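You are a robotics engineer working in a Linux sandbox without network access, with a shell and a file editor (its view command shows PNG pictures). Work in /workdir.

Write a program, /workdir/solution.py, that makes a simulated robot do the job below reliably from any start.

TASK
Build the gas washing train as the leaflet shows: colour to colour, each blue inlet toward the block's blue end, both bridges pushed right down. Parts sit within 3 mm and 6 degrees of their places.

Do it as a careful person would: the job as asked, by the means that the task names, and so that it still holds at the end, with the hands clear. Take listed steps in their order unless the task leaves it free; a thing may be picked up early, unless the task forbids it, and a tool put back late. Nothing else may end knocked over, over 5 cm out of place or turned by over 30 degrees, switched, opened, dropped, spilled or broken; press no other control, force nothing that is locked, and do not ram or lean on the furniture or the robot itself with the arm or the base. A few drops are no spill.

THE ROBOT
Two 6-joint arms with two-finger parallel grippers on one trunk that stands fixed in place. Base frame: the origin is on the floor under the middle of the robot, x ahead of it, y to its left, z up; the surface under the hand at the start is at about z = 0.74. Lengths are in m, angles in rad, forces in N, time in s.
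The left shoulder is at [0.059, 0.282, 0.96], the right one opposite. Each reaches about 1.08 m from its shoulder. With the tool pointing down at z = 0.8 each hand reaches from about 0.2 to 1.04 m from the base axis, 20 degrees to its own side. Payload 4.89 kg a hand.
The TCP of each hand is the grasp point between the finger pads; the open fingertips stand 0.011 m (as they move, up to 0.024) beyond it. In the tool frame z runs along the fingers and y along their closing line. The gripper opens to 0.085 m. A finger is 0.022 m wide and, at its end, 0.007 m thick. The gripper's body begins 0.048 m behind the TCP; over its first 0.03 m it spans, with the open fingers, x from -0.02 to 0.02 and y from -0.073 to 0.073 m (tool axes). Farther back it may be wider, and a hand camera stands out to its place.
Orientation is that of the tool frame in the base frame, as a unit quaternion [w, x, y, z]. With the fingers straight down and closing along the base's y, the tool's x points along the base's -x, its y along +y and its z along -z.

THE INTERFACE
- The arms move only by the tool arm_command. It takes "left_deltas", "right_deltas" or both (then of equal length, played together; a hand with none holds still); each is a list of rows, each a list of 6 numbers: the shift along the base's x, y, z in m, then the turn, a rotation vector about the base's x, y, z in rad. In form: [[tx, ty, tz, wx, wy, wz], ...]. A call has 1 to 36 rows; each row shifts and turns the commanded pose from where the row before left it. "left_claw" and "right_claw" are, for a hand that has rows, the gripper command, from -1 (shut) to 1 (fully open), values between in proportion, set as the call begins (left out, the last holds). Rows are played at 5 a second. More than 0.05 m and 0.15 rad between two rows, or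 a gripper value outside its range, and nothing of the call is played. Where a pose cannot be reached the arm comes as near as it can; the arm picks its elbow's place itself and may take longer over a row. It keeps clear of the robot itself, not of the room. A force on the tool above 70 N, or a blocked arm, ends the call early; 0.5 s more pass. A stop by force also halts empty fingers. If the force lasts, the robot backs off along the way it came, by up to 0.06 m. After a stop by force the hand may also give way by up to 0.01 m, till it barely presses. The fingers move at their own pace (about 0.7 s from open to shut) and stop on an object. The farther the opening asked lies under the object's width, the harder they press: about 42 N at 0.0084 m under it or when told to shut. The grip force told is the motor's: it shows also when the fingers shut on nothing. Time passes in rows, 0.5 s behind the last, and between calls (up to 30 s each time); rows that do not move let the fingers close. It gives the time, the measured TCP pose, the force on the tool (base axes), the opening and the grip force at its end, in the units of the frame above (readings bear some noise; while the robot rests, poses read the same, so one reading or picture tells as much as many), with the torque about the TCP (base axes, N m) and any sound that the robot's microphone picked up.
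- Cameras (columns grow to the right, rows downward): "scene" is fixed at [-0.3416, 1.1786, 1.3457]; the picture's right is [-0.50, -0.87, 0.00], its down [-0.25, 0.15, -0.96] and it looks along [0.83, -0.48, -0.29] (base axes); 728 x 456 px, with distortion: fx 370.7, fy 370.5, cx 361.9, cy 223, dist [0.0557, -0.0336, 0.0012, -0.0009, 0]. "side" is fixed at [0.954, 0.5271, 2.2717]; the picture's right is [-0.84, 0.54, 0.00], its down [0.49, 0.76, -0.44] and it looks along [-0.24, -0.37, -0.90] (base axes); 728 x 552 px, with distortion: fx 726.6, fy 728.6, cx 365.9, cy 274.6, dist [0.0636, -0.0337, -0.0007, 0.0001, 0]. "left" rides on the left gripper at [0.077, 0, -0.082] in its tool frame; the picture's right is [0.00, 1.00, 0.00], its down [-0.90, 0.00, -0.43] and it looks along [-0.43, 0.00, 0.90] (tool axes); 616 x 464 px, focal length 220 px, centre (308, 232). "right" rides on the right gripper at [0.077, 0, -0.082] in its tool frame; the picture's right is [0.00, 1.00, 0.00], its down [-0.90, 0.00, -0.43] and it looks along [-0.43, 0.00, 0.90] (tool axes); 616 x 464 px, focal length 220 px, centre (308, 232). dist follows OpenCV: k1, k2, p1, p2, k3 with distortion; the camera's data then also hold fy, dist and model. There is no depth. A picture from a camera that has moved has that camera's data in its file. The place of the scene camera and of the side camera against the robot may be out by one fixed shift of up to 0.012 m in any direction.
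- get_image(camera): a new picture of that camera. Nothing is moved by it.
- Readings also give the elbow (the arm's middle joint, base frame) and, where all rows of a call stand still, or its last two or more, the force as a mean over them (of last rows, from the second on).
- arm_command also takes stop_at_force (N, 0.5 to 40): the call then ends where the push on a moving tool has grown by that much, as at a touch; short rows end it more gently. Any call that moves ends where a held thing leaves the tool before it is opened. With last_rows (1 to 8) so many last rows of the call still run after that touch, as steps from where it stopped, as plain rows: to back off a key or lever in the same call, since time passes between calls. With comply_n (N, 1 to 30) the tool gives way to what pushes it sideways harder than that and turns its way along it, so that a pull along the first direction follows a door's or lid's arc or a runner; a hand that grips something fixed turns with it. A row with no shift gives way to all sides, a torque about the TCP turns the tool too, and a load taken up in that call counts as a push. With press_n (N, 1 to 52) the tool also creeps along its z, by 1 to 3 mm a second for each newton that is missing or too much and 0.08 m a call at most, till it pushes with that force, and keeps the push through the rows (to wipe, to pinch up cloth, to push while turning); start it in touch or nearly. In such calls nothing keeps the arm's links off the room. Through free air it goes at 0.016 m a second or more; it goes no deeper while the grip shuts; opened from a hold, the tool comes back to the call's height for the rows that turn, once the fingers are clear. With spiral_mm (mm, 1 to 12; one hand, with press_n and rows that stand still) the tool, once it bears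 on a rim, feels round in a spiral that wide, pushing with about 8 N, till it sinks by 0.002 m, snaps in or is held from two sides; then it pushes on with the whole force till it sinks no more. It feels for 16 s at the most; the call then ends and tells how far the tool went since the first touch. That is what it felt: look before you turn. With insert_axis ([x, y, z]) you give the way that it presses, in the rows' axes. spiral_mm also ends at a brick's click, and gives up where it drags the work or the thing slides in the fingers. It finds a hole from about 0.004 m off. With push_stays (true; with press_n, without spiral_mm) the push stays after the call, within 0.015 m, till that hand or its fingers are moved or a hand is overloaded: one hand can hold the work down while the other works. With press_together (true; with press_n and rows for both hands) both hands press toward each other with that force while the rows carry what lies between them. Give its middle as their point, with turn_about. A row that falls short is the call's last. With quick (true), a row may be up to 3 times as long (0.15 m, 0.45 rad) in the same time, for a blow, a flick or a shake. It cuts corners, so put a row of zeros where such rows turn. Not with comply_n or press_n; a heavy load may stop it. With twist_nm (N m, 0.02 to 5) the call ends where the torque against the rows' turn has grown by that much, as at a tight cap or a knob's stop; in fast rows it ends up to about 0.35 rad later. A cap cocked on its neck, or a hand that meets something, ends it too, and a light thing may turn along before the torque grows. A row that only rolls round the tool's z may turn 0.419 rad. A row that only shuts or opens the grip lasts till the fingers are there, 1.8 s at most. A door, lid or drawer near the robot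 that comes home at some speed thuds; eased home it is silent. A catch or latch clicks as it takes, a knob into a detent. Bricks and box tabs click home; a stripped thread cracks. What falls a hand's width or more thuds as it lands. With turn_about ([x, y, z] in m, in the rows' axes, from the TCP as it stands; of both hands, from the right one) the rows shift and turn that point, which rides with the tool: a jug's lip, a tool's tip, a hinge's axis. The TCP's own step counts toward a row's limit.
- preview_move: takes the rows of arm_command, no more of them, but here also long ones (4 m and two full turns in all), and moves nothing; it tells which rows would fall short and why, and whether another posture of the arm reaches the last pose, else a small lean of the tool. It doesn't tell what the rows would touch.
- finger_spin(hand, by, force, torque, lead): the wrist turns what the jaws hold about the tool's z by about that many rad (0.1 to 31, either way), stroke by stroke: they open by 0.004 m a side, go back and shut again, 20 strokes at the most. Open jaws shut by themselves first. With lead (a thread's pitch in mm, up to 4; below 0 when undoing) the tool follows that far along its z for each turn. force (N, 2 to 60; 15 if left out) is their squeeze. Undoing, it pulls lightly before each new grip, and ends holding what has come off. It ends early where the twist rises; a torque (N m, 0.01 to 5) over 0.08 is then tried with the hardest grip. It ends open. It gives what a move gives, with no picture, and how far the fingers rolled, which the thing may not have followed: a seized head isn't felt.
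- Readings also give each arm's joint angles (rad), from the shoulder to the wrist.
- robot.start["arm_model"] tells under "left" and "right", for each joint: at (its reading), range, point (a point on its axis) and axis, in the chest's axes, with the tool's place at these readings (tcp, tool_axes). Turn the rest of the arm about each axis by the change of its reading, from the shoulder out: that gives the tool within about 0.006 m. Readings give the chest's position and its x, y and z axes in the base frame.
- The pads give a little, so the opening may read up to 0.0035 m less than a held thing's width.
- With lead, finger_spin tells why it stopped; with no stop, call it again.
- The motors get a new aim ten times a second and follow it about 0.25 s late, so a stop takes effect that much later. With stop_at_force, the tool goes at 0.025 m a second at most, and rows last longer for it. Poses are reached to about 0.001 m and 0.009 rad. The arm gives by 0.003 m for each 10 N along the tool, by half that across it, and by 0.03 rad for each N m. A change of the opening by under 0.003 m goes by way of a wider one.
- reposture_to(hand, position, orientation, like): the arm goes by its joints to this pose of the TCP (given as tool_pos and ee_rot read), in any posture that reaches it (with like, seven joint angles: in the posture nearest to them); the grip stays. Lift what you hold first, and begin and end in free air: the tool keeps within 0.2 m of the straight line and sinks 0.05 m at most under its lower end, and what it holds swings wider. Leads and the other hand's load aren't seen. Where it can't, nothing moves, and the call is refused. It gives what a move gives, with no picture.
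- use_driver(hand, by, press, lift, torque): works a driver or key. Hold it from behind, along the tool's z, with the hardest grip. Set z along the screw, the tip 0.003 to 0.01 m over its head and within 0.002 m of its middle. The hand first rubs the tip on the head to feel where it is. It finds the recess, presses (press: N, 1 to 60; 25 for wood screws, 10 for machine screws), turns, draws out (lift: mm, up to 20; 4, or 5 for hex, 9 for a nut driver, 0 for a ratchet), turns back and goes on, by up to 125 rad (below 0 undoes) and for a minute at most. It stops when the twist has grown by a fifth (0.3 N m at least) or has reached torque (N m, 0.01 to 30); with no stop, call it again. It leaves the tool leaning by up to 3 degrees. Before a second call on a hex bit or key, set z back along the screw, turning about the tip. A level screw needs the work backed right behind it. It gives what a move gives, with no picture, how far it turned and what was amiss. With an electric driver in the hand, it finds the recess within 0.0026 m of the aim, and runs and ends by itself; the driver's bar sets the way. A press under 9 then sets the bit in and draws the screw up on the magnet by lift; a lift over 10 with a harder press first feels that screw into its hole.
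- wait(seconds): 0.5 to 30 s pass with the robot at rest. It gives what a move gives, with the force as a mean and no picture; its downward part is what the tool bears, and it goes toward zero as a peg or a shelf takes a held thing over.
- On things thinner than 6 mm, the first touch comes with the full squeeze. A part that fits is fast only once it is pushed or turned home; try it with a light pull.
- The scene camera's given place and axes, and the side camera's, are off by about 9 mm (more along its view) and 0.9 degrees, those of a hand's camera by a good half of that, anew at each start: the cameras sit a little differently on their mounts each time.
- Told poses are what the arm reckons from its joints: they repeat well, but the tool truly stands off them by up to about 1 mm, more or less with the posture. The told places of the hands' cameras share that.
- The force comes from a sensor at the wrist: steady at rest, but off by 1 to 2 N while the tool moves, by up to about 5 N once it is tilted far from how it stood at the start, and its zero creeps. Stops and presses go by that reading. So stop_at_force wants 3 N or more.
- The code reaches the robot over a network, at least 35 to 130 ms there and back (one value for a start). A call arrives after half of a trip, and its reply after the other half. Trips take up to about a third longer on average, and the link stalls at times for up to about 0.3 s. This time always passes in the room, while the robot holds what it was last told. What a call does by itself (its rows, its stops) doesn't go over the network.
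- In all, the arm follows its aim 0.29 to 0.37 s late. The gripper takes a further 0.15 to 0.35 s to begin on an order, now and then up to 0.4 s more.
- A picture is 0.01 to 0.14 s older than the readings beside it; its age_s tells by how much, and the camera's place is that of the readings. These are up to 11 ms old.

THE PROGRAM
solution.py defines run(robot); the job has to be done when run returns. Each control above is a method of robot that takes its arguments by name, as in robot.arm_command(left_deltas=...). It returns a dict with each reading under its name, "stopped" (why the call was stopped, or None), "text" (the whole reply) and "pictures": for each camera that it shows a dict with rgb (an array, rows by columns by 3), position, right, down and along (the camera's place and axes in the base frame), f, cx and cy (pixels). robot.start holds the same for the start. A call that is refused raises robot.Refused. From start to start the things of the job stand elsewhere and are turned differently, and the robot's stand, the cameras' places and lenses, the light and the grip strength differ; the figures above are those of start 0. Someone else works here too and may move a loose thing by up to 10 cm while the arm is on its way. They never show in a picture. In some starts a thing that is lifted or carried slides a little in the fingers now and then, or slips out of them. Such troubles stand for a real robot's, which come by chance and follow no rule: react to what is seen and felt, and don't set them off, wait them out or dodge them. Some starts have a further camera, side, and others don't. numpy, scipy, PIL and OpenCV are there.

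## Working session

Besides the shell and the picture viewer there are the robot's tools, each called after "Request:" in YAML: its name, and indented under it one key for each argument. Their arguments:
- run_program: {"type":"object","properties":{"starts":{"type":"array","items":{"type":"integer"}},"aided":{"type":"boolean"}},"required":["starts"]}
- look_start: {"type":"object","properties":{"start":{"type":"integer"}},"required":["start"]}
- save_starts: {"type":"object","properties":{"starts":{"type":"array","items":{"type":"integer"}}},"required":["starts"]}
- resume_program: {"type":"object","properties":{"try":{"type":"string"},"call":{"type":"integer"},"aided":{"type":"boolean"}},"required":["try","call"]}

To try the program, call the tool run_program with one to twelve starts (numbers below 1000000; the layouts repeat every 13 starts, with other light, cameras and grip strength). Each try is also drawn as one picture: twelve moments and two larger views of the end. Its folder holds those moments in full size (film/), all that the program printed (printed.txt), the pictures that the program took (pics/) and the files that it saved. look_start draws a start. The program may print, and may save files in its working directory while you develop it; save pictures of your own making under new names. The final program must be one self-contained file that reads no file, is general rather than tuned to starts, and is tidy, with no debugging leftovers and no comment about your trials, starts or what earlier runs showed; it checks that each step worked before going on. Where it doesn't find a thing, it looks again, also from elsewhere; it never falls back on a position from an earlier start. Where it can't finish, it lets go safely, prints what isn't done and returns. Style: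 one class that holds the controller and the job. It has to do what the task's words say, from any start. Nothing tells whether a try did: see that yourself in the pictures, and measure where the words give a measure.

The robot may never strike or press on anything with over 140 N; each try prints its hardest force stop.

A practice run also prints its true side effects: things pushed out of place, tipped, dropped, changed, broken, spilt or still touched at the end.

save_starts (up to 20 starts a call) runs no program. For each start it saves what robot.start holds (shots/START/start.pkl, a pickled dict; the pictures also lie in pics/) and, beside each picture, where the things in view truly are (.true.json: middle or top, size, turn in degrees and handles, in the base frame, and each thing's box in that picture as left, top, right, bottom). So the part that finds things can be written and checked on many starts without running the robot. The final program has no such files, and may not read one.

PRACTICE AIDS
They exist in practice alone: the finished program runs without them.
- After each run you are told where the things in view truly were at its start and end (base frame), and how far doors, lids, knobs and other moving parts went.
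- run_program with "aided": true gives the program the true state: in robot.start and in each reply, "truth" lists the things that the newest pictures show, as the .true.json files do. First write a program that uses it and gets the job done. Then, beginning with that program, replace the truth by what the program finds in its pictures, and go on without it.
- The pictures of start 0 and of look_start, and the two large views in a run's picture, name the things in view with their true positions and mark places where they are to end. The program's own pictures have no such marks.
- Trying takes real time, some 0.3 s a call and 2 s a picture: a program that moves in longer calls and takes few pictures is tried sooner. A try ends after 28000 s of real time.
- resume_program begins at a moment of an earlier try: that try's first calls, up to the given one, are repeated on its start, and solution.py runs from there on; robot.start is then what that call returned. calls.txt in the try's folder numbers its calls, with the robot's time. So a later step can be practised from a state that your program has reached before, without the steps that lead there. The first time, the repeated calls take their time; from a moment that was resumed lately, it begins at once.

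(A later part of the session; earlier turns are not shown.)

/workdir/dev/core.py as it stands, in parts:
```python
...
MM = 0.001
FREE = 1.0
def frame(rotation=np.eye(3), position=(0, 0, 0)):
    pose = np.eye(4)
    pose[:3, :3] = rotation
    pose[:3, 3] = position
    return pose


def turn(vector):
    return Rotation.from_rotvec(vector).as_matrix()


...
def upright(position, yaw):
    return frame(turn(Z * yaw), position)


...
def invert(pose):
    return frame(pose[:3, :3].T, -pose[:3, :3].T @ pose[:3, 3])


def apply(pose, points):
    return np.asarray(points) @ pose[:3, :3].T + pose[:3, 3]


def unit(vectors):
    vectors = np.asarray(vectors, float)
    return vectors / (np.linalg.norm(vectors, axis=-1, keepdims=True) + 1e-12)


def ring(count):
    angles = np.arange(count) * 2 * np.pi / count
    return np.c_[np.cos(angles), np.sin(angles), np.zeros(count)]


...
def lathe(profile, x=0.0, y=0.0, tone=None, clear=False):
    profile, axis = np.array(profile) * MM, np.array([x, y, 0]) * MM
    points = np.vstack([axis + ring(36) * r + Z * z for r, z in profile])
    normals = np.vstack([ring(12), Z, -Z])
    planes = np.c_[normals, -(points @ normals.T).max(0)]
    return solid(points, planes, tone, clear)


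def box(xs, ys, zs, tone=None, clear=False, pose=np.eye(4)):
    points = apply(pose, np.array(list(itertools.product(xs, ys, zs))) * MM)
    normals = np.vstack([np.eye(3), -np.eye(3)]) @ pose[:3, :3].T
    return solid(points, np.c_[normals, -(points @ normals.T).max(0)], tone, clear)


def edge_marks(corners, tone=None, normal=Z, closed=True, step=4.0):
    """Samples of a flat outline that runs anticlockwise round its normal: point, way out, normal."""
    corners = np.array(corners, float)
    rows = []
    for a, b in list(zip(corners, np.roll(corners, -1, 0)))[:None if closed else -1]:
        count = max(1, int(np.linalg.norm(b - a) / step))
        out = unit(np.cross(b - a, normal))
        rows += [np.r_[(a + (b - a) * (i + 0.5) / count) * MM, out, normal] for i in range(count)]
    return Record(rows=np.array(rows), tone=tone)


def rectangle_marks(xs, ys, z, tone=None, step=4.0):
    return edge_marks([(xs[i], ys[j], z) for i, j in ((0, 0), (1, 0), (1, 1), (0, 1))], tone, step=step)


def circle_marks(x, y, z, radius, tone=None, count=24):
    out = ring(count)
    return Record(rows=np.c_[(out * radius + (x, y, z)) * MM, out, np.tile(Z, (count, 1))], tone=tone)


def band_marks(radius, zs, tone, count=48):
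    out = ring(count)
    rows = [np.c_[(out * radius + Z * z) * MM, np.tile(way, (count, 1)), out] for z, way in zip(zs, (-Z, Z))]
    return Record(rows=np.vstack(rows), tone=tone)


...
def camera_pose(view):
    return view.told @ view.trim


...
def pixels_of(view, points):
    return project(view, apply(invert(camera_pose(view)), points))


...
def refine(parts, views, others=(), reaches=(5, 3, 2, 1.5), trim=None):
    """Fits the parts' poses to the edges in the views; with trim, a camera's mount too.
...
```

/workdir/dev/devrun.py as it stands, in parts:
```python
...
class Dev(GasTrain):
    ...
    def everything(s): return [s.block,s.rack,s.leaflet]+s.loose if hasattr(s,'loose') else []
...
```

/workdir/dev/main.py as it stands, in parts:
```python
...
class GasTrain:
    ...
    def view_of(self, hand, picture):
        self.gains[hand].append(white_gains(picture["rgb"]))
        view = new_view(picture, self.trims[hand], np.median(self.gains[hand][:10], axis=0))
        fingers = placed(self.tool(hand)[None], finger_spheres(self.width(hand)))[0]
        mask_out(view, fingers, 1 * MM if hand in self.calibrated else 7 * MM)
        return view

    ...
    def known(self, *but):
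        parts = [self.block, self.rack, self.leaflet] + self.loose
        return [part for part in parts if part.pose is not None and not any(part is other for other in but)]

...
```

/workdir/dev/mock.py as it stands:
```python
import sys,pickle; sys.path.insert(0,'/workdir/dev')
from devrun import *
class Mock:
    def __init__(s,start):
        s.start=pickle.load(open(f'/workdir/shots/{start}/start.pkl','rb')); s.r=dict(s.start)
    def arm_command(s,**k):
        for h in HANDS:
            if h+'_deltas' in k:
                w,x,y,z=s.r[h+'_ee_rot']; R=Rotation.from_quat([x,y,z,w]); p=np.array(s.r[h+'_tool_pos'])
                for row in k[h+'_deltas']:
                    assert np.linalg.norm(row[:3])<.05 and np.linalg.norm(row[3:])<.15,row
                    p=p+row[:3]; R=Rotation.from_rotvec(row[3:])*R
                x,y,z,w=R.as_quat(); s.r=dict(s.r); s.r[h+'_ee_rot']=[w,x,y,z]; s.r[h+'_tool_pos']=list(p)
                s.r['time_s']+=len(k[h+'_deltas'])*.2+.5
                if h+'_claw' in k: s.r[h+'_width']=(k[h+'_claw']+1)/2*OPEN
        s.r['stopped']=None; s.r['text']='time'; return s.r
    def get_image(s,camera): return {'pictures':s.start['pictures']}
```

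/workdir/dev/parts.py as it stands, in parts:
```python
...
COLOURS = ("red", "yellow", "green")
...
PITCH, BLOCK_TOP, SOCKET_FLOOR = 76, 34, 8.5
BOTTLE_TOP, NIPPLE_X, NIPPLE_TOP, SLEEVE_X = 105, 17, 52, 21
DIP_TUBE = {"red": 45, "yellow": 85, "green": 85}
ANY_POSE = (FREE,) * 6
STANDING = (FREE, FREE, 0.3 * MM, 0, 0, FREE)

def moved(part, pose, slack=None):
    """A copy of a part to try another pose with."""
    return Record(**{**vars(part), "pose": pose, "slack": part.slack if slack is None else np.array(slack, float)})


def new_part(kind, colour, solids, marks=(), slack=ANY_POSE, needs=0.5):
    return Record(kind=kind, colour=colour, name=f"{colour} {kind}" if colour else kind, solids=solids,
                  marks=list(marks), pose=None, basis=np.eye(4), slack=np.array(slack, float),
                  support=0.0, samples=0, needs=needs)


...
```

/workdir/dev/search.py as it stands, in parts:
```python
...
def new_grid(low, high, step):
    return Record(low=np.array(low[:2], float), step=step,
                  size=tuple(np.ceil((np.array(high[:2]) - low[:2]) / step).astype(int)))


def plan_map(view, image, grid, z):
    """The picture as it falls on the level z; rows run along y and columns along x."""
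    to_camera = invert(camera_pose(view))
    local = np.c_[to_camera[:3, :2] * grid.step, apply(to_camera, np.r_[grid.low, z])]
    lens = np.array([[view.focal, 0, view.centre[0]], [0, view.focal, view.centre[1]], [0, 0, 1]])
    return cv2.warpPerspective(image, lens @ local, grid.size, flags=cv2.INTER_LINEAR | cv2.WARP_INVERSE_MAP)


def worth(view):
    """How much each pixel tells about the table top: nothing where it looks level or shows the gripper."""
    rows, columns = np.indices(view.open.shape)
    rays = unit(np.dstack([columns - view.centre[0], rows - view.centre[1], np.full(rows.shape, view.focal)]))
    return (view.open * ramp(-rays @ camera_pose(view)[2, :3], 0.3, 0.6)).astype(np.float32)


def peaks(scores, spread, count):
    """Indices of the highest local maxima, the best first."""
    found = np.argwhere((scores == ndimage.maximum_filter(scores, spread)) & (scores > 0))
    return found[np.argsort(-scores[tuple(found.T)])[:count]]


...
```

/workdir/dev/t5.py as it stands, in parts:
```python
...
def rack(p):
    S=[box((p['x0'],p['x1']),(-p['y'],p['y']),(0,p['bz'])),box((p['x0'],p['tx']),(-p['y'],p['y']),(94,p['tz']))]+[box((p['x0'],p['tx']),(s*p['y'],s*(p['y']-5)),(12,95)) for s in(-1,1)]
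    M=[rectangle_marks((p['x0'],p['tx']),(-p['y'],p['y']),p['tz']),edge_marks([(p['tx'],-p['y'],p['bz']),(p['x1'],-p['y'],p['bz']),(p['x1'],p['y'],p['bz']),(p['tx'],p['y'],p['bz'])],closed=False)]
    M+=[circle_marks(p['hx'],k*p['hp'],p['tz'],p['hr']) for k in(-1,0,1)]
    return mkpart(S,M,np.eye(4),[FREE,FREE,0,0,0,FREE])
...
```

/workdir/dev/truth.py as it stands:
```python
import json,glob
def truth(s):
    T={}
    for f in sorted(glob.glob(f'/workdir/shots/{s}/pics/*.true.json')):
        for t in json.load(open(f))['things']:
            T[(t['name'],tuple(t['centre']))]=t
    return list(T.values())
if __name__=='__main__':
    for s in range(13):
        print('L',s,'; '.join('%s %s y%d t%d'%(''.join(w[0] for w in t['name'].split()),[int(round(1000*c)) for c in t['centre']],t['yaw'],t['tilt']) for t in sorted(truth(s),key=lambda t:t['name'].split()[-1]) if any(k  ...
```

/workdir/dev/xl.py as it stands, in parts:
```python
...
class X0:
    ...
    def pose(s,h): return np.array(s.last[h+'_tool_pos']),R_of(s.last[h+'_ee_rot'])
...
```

View /workdir/v/a.png

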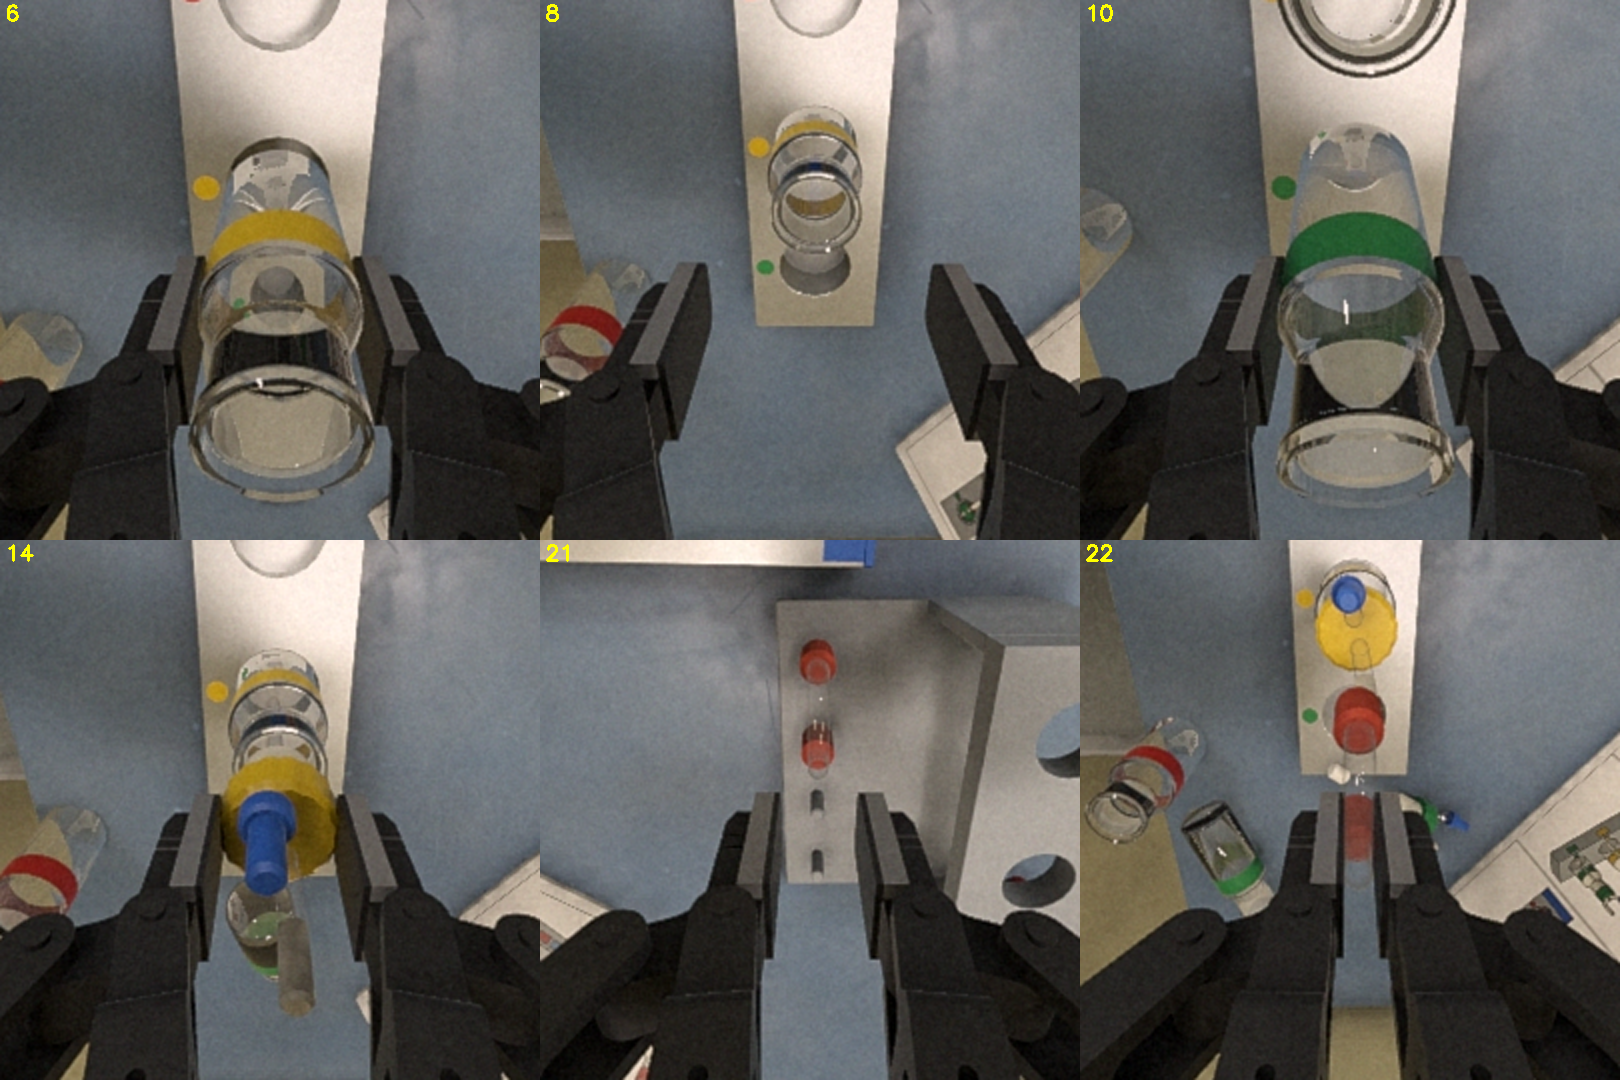

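```bash
cd /workdir; python3 - <<'EOF'
p='/workdir/dev/parts.py'; s=open(p).read()
a=s.index('def new_part'); 
s=s[:a]+'''def new_part(kind, solids, marks=(), colour=None, **more):
    part = Record(kind=kind, colour=colour, name=f"{colour} {kind}" if colour else kind, solids=solids,
                  marks=list(marks), pose=None, basis=np.eye(4), slack=np.array(ANY_POSE), support=0.0, samples=0)
    vars(part).update(more)
    return part


def block_model():
    top = BLOCK_TOP
    marks = [edge_marks([(-106, -38, top), (122, -38, top), (122, 38, top), (-106, 38, top)], closed=False),
             edge_marks([(-106.2, -35, top), (-106.2, 35, top)], "blue", closed=False, step=3)]
    for index, colour in enumerate(COLOURS):
        x = (index - 1) * PITCH
        marks += [circle_marks(x, 0, top, 21.5), circle_marks(x, -29.7, top, 5.2, colour, 16)]
    return new_part("block", [box((-126, 122), (-38, 38), (0, top))], marks, slack=STANDING, needs=0.8)


def rack_model():
    solids = [box((-62.5, 62.5), (-85, 85), (0, 12)), box((-62.5, -6.5), (-85, 85), (82, 100))]
    solids += [box((-62.5, -6.5), ys, (12, 82)) for ys in ((-85, -79), (79, 85))]
    solids += [lathe([(3, 12), (3, 34)], x=43.5, y=y, clear=True) for y in (-61, -19, 19, 61)]
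    marks = [rectangle_marks((-62.5, -6.5), (-85, 85), 100),
             edge_marks([(-6.5, -85, 12), (62.5, -85, 12), (62.5, 85, 12), (-6.5, 85, 12)], closed=False)]
    marks += [circle_marks(-34.5, y, 100, 13) for y in (-56, 0, 56)]
    return new_part("rack", solids, marks, slack=STANDING, needs=0.7)


def leaflet_model():
    corners = np.array([(-210, -96, 3), (210, -96, 3), (210, 45, 263), (-210, 45, 263)])
    slope = unit(corners[2] - corners[1])
    sheet = frame(np.c_[X, slope, np.cross(X, slope)], corners[:2].mean(0) * MM)
    solids = [box((-212, 212), (0, 299), (-6, 1), pose=sheet), box((-210, 210), (-96, 96), (0, 2))]
    marks = [edge_marks(corners, "white", sheet[:3, 2], step=12)]
    return new_part("leaflet", solids, marks, slack=STANDING, needs=0.6)


def probes(tone, weight, *rings):
    """Places that should (weight above 0) or should not show a tone, as rings of x, radius, z and count."""
    points = np.vstack([ring(count) * radius + (x, 0, z) for x, radius, z, count in rings]) * MM
    return Record(tone=tone, points=points, weight=weight / len(points))


def bottle_model(colour):
    solids = [lathe([(20.8, 0), (20.8, 76)], clear=True), lathe([(17, 76), (17, BOTTLE_TOP)], clear=True)]
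    signs = [probes(colour, 1, (0, 20.8, 61, 16)), probes(colour, -0.5, (0, 0, 61, 1)),
             probes(colour, -0.7, (0, 33, 61, 8), (0, 20.8, 40, 8), (0, 20.8, 82, 8))]
    return new_part("bottle", solids, [band_marks(20.8, (53.2, 68.5), colour)], colour, signs=signs, tone=colour,
                    anchor=np.array([0, 0, 61 * MM]), blob=14 * MM, skin=skin_of(solids), needs=0.55)


def head_model(colour):
    nipple = [(3.87, NIPPLE_TOP - 1.8), (2.9, NIPPLE_TOP - 0.3)]
    solids = [lathe([(16.8, 0), (16.8, 14), (14.8, 15.9)], tone=colour),
              lathe([(10.3, -21), (11.8, -18), (12.25, 0)], tone="white"),
              lathe([(3.87, 32)] + nipple, x=NIPPLE_X, tone="white"),
              lathe([(3.87, 35.5)] + nipple, x=-NIPPLE_X, tone="blue"),
              lathe([(5.95, 30.3), (5.95, 35.5)], x=-NIPPLE_X, tone="blue"),
              box((-19, 19), (-3.5, 3.5), (16, 31), clear=True),
              lathe([(4.5 if colour == "green" else 3.2, -DIP_TUBE[colour]), (3.2, -21)], clear=True)]
    signs = [probes(colour, 1, (0, 13, 8, 8)), probes(colour, -0.7, (0, 9, -8, 4), (0, 9, 24, 4)),
             probes("blue", 1, (-NIPPLE_X, 0, 33, 1), (-NIPPLE_X, 0, 40, 1), (-NIPPLE_X, 0, 47, 1)),
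             probes("blue", -0.7, (-NIPPLE_X, 13, 40, 4)),
             probes("white", 0.3, (NIPPLE_X, 0, 37, 1), (NIPPLE_X, 0, 47, 1)), probes("white", 0.3, (0, 7, -12, 4))]
    return new_part("head", solids, (), colour, signs=signs, tone=colour, anchor=np.array([0, 0, 8 * MM]),
                    blob=7 * MM, skin=skin_of(solids), needs=0.5)


def bridge_model():
    solids = [lathe([(7.55, 0), (7.55, 19)], x=side * SLEEVE_X, tone="red") for side in (-1, 1)]
    solids += [lathe([(4.5, 19), (4.5, 40)], x=side * SLEEVE_X, clear=True) for side in (-1, 1)]
    solids += [box((-23, 23), (-4.5, 4.5), (37, 46), clear=True)]
    signs = [probes("red", 1, *[(side * SLEEVE_X, 3, z, 3) for side in (-1, 1) for z in (4, 15)]),
             probes("red", -1, *[(side * SLEEVE_X, 15, 9.5, 6) for side in (-1, 1)])]
    return new_part("bridge", solids, signs=signs, tone="red", anchor=np.array([SLEEVE_X, 0, 9.5]) * MM,
                    blob=4 * MM, skin=skin_of(solids), needs=0.55)
'''
s=s.replace("ANY_POSE = (FREE,) * 6\nSTANDING = (FREE, FREE, 0.3 * MM, 0, 0, FREE)","ANY_POSE = np.full(6, FREE)\nSTANDING = np.array([FREE, FREE, 0.3 * MM, 0, 0, FREE])")
open(p,'w').write(s)
p='/workdir/dev/core.py'; s=open(p).read()
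s=s.replace('''def edge_marks(''','''def skin_of(solids):
    """Points on the solids' surfaces, as spheres without size."""
    points = []
    for body in solids:
        low, high = body.points.min(0), body.points.max(0)
        middle, half = (low + high) / 2, (high - low) / 2
        for z in np.linspace(low[2], high[2], int(half[2] / (3 * MM)) + 2):
            points.append(ring(int(half[0] / MM) + 2) * half + (middle[0], middle[1], z))
    return np.pad(np.vstack(points), ((0, 0), (0, 1)))


def edge_marks(''')
open(p,'w').write(s)
EOF
cat >> dev/search.py <<'EOF'


def hit_heights(view, parts):
    """For each pixel, the height at which its ray first meets an opaque solid of the parts."""
    camera = camera_pose(view)
    heights = np.zeros(view.open.shape, np.float32)
    for part in parts:
        for body in part.solids:
            if body.clear:
                continue
            flat = pixels_of(view, apply(part.pose, body.points))
            low, high = (np.clip(corner, 0, heights.shape[::-1]).astype(int) for corner in (flat.min(0), flat.max(0) + 2))
            rows, columns = np.mgrid[low[1]:high[1], low[0]:high[0]]
            rays = np.stack([columns - view.centre[0], rows - view.centre[1], 0 * rows + view.focal], -1) @ camera[:3, :3].T
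            planes = body.planes @ invert(part.pose)
            slope = (rays @ planes[:, :3].T).astype(np.float32)
            crossing = -np.float32(planes @ camera[:, 3]) / np.where(np.abs(slope) < 1e-6, 1e-6, slope)
            enter = np.where(slope < -1e-6, crossing, 0).max(2)
            hit = enter < np.where(slope >= -1e-6, crossing, 9).min(2)
            window = heights[low[1]:high[1], low[0]:high[0]]
            window[:] = np.maximum(window, hit * (camera[2, 3] + enter * rays[..., 2]))
    return heights


def tone_volume(views, screens, low, high):
    """How strongly the views that see a place show each tone there; cells are indexed by z, y and x."""
    grid = new_grid(low, high, 3 * MM)
    levels = np.arange(low[2], high[2], grid.step)
    totals = np.zeros((len(levels),) + grid.size[::-1] + (len(TONES) + 1,), np.float32)
    for view in views:
        layers = np.dstack([view.maps[tone] for tone in TONES] + [np.ones_like(view.open)]) * worth(view)[..., None]
        heights = hit_heights(view, screens)
        for total, z in zip(totals, levels):
            total += plan_map(view, layers, grid, z) * (plan_map(view, heights, grid, z) < z)[..., None]
    tones = {tone: totals[..., index] / (totals[..., -1] + 0.7) for index, tone in enumerate(TONES)}
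    return Record(low=np.array(low, float), step=grid.step, tones=tones)


def orientations(kind):
    if kind == "bottle":
        return np.array([np.eye(3)] + [turn(axis * np.pi / 2) for axis in ring(24)])
    angles = [(yaw, tilt, spin - yaw) for tilt in np.arange(0, 121, 10)
              for yaw in np.linspace(0, 360, int(36 * np.sin(np.radians(tilt))) + 1, endpoint=False)
              for spin in np.arange(0, 360, 12)]
    return Rotation.from_euler("ZYZ", angles, degrees=True).as_matrix()


def sign_scores(part, volume, rotations, origins):
    scores = 0.0
    for sign in part.signs:
        points = sign.points @ np.swapaxes(rotations, 1, 2) + origins[:, None]
        cells = np.moveaxis((points - volume.low) / volume.step, 2, 0)[::-1]
        scores = scores + sign.weight * ndimage.map_coordinates(volume.tones[sign.tone], cells, order=1).sum(1)
    return scores


def loose_guesses(part, volume, table, count):
    """Likely poses of a loose part: its orientations are tried round each blob of its colour."""
    coarse = ndimage.uniform_filter(volume.tones[part.tone], 2)[::2, ::2, ::2]
    blobs = peaks(ndimage.gaussian_filter(coarse, part.blob / volume.step / 2, mode="constant"), 3, count + 6)
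    rotations = orientations(part.kind)
    drops = (part.skin[:, :3] @ rotations[:, 2].T).min(0)
    nudges = np.array(list(itertools.product((-1, 0, 1), repeat=3))) * part.blob * 0.45
    found = []
    for blob in volume.low + (2 * blobs[:, ::-1] - 0.5) * volume.step:
        origins = blob - rotations @ part.anchor
        scores = sign_scores(part, volume, rotations, origins) - (origins[:, 2] + drops < table - 12 * MM)
        best = np.repeat(np.argsort(-scores)[:150], len(nudges))
        origins = origins[best] + np.resize(nudges, (len(best), 3))
        scores = sign_scores(part, volume, rotations[best], origins) - (origins[:, 2] + drops[best] < table - 6 * MM)
        for _ in range(3):
            index = np.argmax(scores)
            found.append((scores[index], frame(rotations[best[index]], origins[index])))
            scores[np.einsum("nij,ij->n", rotations[best], rotations[best[index]]) > 2.7] = -9
    return [(score, pose) for score, pose in sorted(found, key=lambda entry: -entry[0])[:count] if score > 0.05]
EOF
sed -i 's/^COLOURS = .*/&\nTONES = COLOURS + ("blue", "white")/' dev/parts.py
cat >> dev/mock.py <<'EOF'
def replay(run,upto=None):
    """controller with the logged views of a run"""
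    D=pickle.load(open(f'/workdir/runs/{run}/log.pkl','rb'))
    m=Mock.__new__(Mock); m.start=D['start']; m.r=dict(D['start']); j=Dev(m); j.D=D
    for h in HANDS: j.trims[h][:]=D['trims'][h]
    j.table=D['table']; j.all=list(j.views)
    for e in D['log'][2:upto]:
        j.reading=m.r=e['reading']; j.hand=e['hand']; j.calibrated.add(e['hand']); j.all.append(j.view_of(e['hand'],e['picture']))
    j.views=j.all[-16:]
    for p,q in zip(j.everything(),D['poses'] if upto is None or upto>=len(D['log']) else D['log'][upto]['poses']): p.pose=q
    return j
CENTRE={'bottle':52.5,'bridge':23,'red head':3.5,'yellow head':-16.5,'green head':-16.5}
def against(part,pose,T):
    """distance (mm) from the nearest true thing of that name, tilt difference"""
    c=apply(pose,[0,0,CENTRE.get(part.name,CENTRE.get(part.kind))*MM])
    C=[t for t in T if t['name'].split()[-1]==part.kind and (part.colour or 'glass') in t['name'] and 'wash' not in t['name']]
    t=min(C,key=lambda t:np.linalg.norm(c-t['centre']))
    return 1000*np.linalg.norm(c-t['centre']),np.degrees(np.arccos(np.clip(pose[2,2],-1,1)))-t['tilt']
EOF
cat > dev/t3.py <<'EOF'
import sys; sys.path.insert(0,'dev')
from mock import *
from truth import truth
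for s in map(int,sys.argv[1:]):
    j=replay(f'007_start{s}'); T=truth(s); V=j.all[2:]
    t=time.time(); c=(j.block.pose[:3,3]+j.rack.pose[:3,3])/2
    vol=tone_volume(V,j.known(),np.r_[c[:2]-.52,j.table+.002],np.r_[c[:2]+.52,j.table+.14]); print('L',s,'vol %.1f'%(time.time()-t))
    for p in j.loose[:7]:
        t=time.time(); out=[]
        for sc,g in loose_guesses(p,vol,j.table,{'bottle':2,'head':3,'bridge':8}[p.kind]):
            q=moved(p,g); refine([q],V,j.known(),(4,2.5,1.5,1.5))
            out.append('%.2f %.2f/%d (%.0f,%.0f)'%(sc,q.support,q.samples,*against(p,q.pose,T)))
        print('  ',p.name[:10],' | '.join(out),'%.1f'%(time.time()-t))
EOF
python3 dev/t3.py 0 1 2 3
```

```text
L 0 vol 2.2
   red bottle 0.22 0.00/82 (475,90) | 0.22 0.00/123 (455,90) 0.2
   yellow bot 0.22 0.27/315 (74,94) | 0.21 0.28/305 (79,85) 0.2
   green bott 0.23 0.51/156 (448,74) | 0.23 0.40/157 (466,108) 0.2
   red head 1.90 0.85/600 (2,-0) | 1.80 0.86/601 (2,-0) | 1.73 0.44/618 (6,-15) 0.7
   yellow hea 1.74 0.78/609 (2,-0) | 1.59 0.77/612 (2,-0) | 1.59 0.78/609 (2,-0) 0.7
   green head 1.62 0.81/350 (2,1) | 1.56 0.81/350 (2,1) | 1.50 0.81/350 (2,1) 0.7
   bridge 0.82 0.97/143 (2,3) | 0.82 0.96/140 (1,2) | 0.77 0.93/98 (2,4) | 0.74 0.73/111 (30,151) | 0.73 0.77/103 (30,154) | 0.72 0.96/128 (1,2) | 0.67 0.56/195 (24,-72) | 0.67 0.75/213 (25,-24) 0.7
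L 1 vol 1.9
   red bottle 0.36 0.38/305 (444,95) | 0.36 0.38/306 (429,85) 0.1
   yellow bot 0.08 0.00/0 (510,91) | 0.07 0.06/214 (491,85) 0.1
   green bott 0.15 0.38/241 (200,84) | 0.14 0.14/204 (207,63) 0.1
   red head 1.67 0.50/673 (8,-25) | 1.63 0.83/650 (2,-1) | 1.60 0.83/649 (2,-1) 0.6
   yellow hea 1.12 0.44/660 (18,44) | 1.04 0.53/647 (6,17) | 1.03 0.34/698 (25,59) 0.6
   green head 1.59 0.78/501 (1,-1) | 1.42 0.78/501 (1,-1) | 1.27 0.77/501 (1,-1) 0.6
   bridge 0.84 0.95/275 (2,0) | 0.84 0.95/275 (2,0) | 0.81 0.90/289 (2,0) | 0.80 0.90/289 (2,0) | 0.79 0.75/283 (37,7) | 0.77 0.65/283 (18,4) | 0.76 0.66/287 (24,3) | 0.74 0.94/275 (2,0) 0.6
L 2 vol 2.2
   red bottle 0.32 0.25/330 (314,76) | 0.32 0.22/336 (325,99) 0.2
   yellow bot 0.06 0.00/129 (210,90) | 0.06 0.01/268 (433,90) 0.2
   green bott 0.09 0.30/292 (70,124) | 0.08 0.41/296 (69,70) 0.2
   red head 1.93 0.89/563 (3,1) | 1.88 0.89/563 (3,1) | 1.87 0.89/548 (3,1) 0.6
   yellow hea 1.21 0.39/780 (20,49) | 1.17 0.25/924 (34,72) | 1.14 0.30/846 (28,68) 0.6
   green head 2.05 0.84/660 (3,1) | 1.80 0.83/662 (3,1) | 1.64 0.84/662 (3,1) 0.5
   bridge 0.84 0.98/290 (2,0) | 0.83 0.99/290 (2,0) | 0.83 0.92/259 (2,1) | 0.81 0.91/260 (2,1) | 0.77 0.93/198 (2,1) | 0.77 0.98/291 (2,0) | 0.77 0.95/208 (2,1) | 0.77 0.98/291 (2,0) 0.6
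L 3 vol 2.0
   red bottle 0.22 0.38/348 (362,92) | 0.22 0.38/346 (348,88) 0.1
   yellow bot 0.18 0.27/339 (302,70) | 0.18 0.25/350 (319,96) 0.1
   green bott 0.15 0.33/209 (374,105) | 0.15 0.35/214 (370,77) 0.1
   red head 1.07 0.30/593 (8,68) | 1.07 0.40/571 (5,45) | 1.07 0.29/588 (7,66) 0.7
   yellow hea 1.48 0.69/738 (2,-0) | 1.44 0.69/729 (3,-0) | 1.40 0.69/737 (3,-0) 0.7
   green head 1.08 0.59/501 (3,-1) | 0.97 0.50/507 (3,-3) | 0.95 0.57/499 (3,-1) 0.6
   bridge 0.82 0.93/272 (2,1) | 0.82 0.93/272 (2,1) | 0.81 0.93/313 (3,1) | 0.81 0.88/261 (41,8) | 0.81 0.93/313 (3,1) | 0.80 0.88/261 (41,8) | 0.70 0.95/187 (2,2) | 0.68 0.96/186 (2,1) 0.7
```

```bash
cd /workdir; python3 - <<'EOF'
p='/workdir/dev/search.py'; s=open(p).read()
a=s.index('def orientations')
s=s[:a]+'''def orientations(kind):
    if kind == "bottle":
        return np.array([turn(axis * np.pi / 2) for axis in ring(24)])
    angles = [(yaw, tilt, spin - yaw) for tilt in np.arange(0, 121, 10)
              for yaw in np.linspace(0, 360, int(36 * np.sin(np.radians(tilt))) + 1, endpoint=False)
              for spin in np.arange(0, 360, 12)]
    return Rotation.from_euler("ZYZ", angles, degrees=True).as_matrix()


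def sign_scores(part, volume, rotations, origins):
    scores = 0.0
    for sign in part.signs:
        points = sign.points @ np.swapaxes(rotations, 1, 2) + origins[:, None]
        cells = np.moveaxis((points - volume.low) / volume.step, 2, 0)[::-1]
        scores = scores + sign.weight * ndimage.map_coordinates(volume.tones[sign.tone], cells, order=1).sum(1)
    return scores


def upright_guesses(part, volume, z, count):
    """Likely poses of a part that stands upright with its origin at the height z."""
    level = int(round((z + part.anchor[2] - volume.low[2]) / volume.step))
    if not 0 <= level < len(volume.tones[part.tone]):
        return []
    plan = ndimage.gaussian_filter(volume.tones[part.tone][level], part.blob / volume.step)
    cells = np.argwhere(plan > (0.015 if part.kind == "bottle" else 0.3))
    origins = np.c_[volume.low[:2] + cells[:, ::-1] * volume.step, np.full(len(cells), z)]
    yaws = np.arange(0, 2 * np.pi, 9 if part.kind == "bottle" else 0.2)
    scores = np.zeros(plan.shape + yaws.shape)
    for index, yaw in enumerate(yaws):
        scores[cells[:, 0], cells[:, 1], index] = sign_scores(part, volume, turn(Z * yaw)[None], origins)
    return [upright(np.r_[volume.low[:2] + np.array([column, row]) * volume.step, z], yaws[index])
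            for row, column, index in peaks(scores, 9, count)]


def tumbled_guesses(part, volume, table, count):
    """Likely poses of a part that lies or leans: its orientations are tried round each blob of its colour."""
    coarse = ndimage.uniform_filter(volume.tones[part.tone], 2)[::2, ::2, ::2]
    blobs = peaks(ndimage.gaussian_filter(coarse, part.blob / volume.step / 2, mode="constant"), 3, count + 4)
    rotations = orientations(part.kind)
    drops = (part.skin[:, :3] @ rotations[:, 2].T).min(0)
    nudges = np.array(list(itertools.product((-1, 0, 1), repeat=3))) * part.blob * 0.45
    found = []
    for blob in volume.low + (2 * blobs[:, ::-1] - 0.5) * volume.step:
        origins = blob - rotations @ part.anchor
        scores = sign_scores(part, volume, rotations, origins) - (origins[:, 2] + drops < table - 12 * MM)
        best = np.repeat(np.argsort(-scores)[:150], len(nudges))
        origins = origins[best] + np.resize(nudges, (len(best), 3))
        scores = sign_scores(part, volume, rotations[best], origins) - (origins[:, 2] + drops[best] < table - 6 * MM)
        for _ in range(3):
            index = np.argmax(scores)
            found.append((scores[index], frame(rotations[best[index]], origins[index])))
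            scores[np.einsum("nij,ij->n", rotations[best], rotations[best[index]]) > 2.7] = -9
    return [pose for score, pose in sorted(found, key=lambda entry: -entry[0])[:count] if score > 0.1]
'''
open(p,'w').write(s)
p='/workdir/dev/parts.py'; s=open(p).read()
s=s.replace('''probes(colour, -0.7, (0, 9, -8, 4), (0, 9, 24, 4)),''','''probes(colour, -0.5, (0, 9, -8, 4), (0, 9, 24, 4), (0, 24, 8, 8)),''')
open(p,'w').write(s)
EOF
cat > dev/t3.py <<'EOF'
import sys; sys.path.insert(0,'dev')
from mock import *
from truth import truth
for s in map(int,sys.argv[1:]):
    j=replay(f'007_start{s}'); T=truth(s); V=j.all[2:]
    t=time.time(); c=(j.block.pose[:3,3]+j.rack.pose[:3,3])/2
    vol=tone_volume(V,j.known(),np.r_[c[:2]-.52,j.table+.002],np.r_[c[:2]+.52,j.table+.14]); print('L',s,end=' ')
    for p in j.loose[:6]:
        t=time.time(); out=[]
        if p.kind=='bottle': G=upright_guesses(p,vol,j.table,3); sl=(FREE,FREE,.0003,0,0,0)
        else: G=upright_guesses(p,vol,j.table+.1,1)+tumbled_guesses(p,vol,j.table,3); sl=None
        for g in G:
            q=moved(p,g,sl); refine([q],V,j.known(),(4,2.5,1.5,1.5))
            out.append((q.support,q.samples,*against(p,q.pose,T)))
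        good=[o for o in out if o[2]<6 and abs(o[3])<5]; bad=[o for o in out if o not in good]
        print('|',p.name[0]+p.kind[0],*['%.2f/%d'%max(x)[:2] if x else '-' for x in(good,bad)],end=' ')
    print(flush=True)
EOF
python3 dev/t3.py 0 1 2 3 4 5 6 7 8 9 10 11
```

```text
L 0 | rb 0.92/224 0.00/227 | yb 0.64/159 0.12/164 | gb 0.89/205 0.00/181 | rh 0.86/601 0.44/584 | yh 0.78/609 - | gh 0.81/349 - 
L 1 | rb 0.87/246 0.00/238 | yb 0.71/209 0.01/228 | gb 0.84/196 0.10/169 | rh 0.83/650 0.50/673 | yh 0.84/683 0.44/659 | gh 0.78/500 - 
L 2 | rb 0.93/186 0.00/183 | yb 0.75/189 0.10/165 | gb 0.95/231 0.08/191 | rh 0.89/563 - | yh 0.88/782 0.35/828 | gh 0.84/659 - 
L 3 | rb 0.79/238 0.00/229 | yb 0.60/157 0.05/213 | gb 0.82/192 0.00/172 | rh 0.79/573 0.43/553 | yh 0.69/729 - | gh 0.59/501 - 
L 4 | rb 0.92/223 0.16/106 | yb 0.82/190 0.14/166 | gb 0.84/216 0.06/206 | rh 0.87/451 - | yh 0.84/690 0.42/701 | gh 0.83/632 0.40/665 
L 5 | rb 0.79/223 0.14/206 | yb 0.75/214 0.15/183 | gb 0.89/179 0.16/157 | rh 0.90/606 - | yh 0.78/499 - | gh 0.79/554 - 
L 6 | rb 0.75/211 0.18/201 | yb 0.70/196 0.17/191 | gb 0.85/220 0.02/161 | rh 0.83/479 - | yh 0.74/580 - | gh 0.82/501 - 
L 7 | rb 0.91/236 0.12/239 | yb 0.66/174 0.11/266 | gb 0.93/192 0.18/184 | rh 0.88/589 0.43/579 | yh 0.87/679 - | gh 0.86/582 0.47/568 
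L 8 | rb 0.79/224 0.13/168 | yb 0.80/225 0.14/187 | gb 0.93/237 0.00/216 | rh 0.86/611 - | yh 0.86/645 - | gh 0.85/497 - 
L 9 | rb 0.79/228 0.16/188 | yb 0.80/196 0.11/120 | gb 0.94/198 0.00/201 | rh 0.88/223 - | yh 0.88/701 0.40/744 | gh 0.89/714 0.44/729 
L 10 | rb 0.91/188 0.11/211 | yb 0.84/208 0.09/200 | gb 0.93/188 0.02/180 | rh 0.88/511 0.44/543 | yh 0.79/693 - | gh 0.88/667 0.38/666 
L 11 | rb 0.93/203 0.11/222 | yb 0.72/172 0.10/210 | gb 0.92/166 0.12/204 | rh 0.82/488 - | yh 0.82/612 - | gh 0.82/613 - 
```

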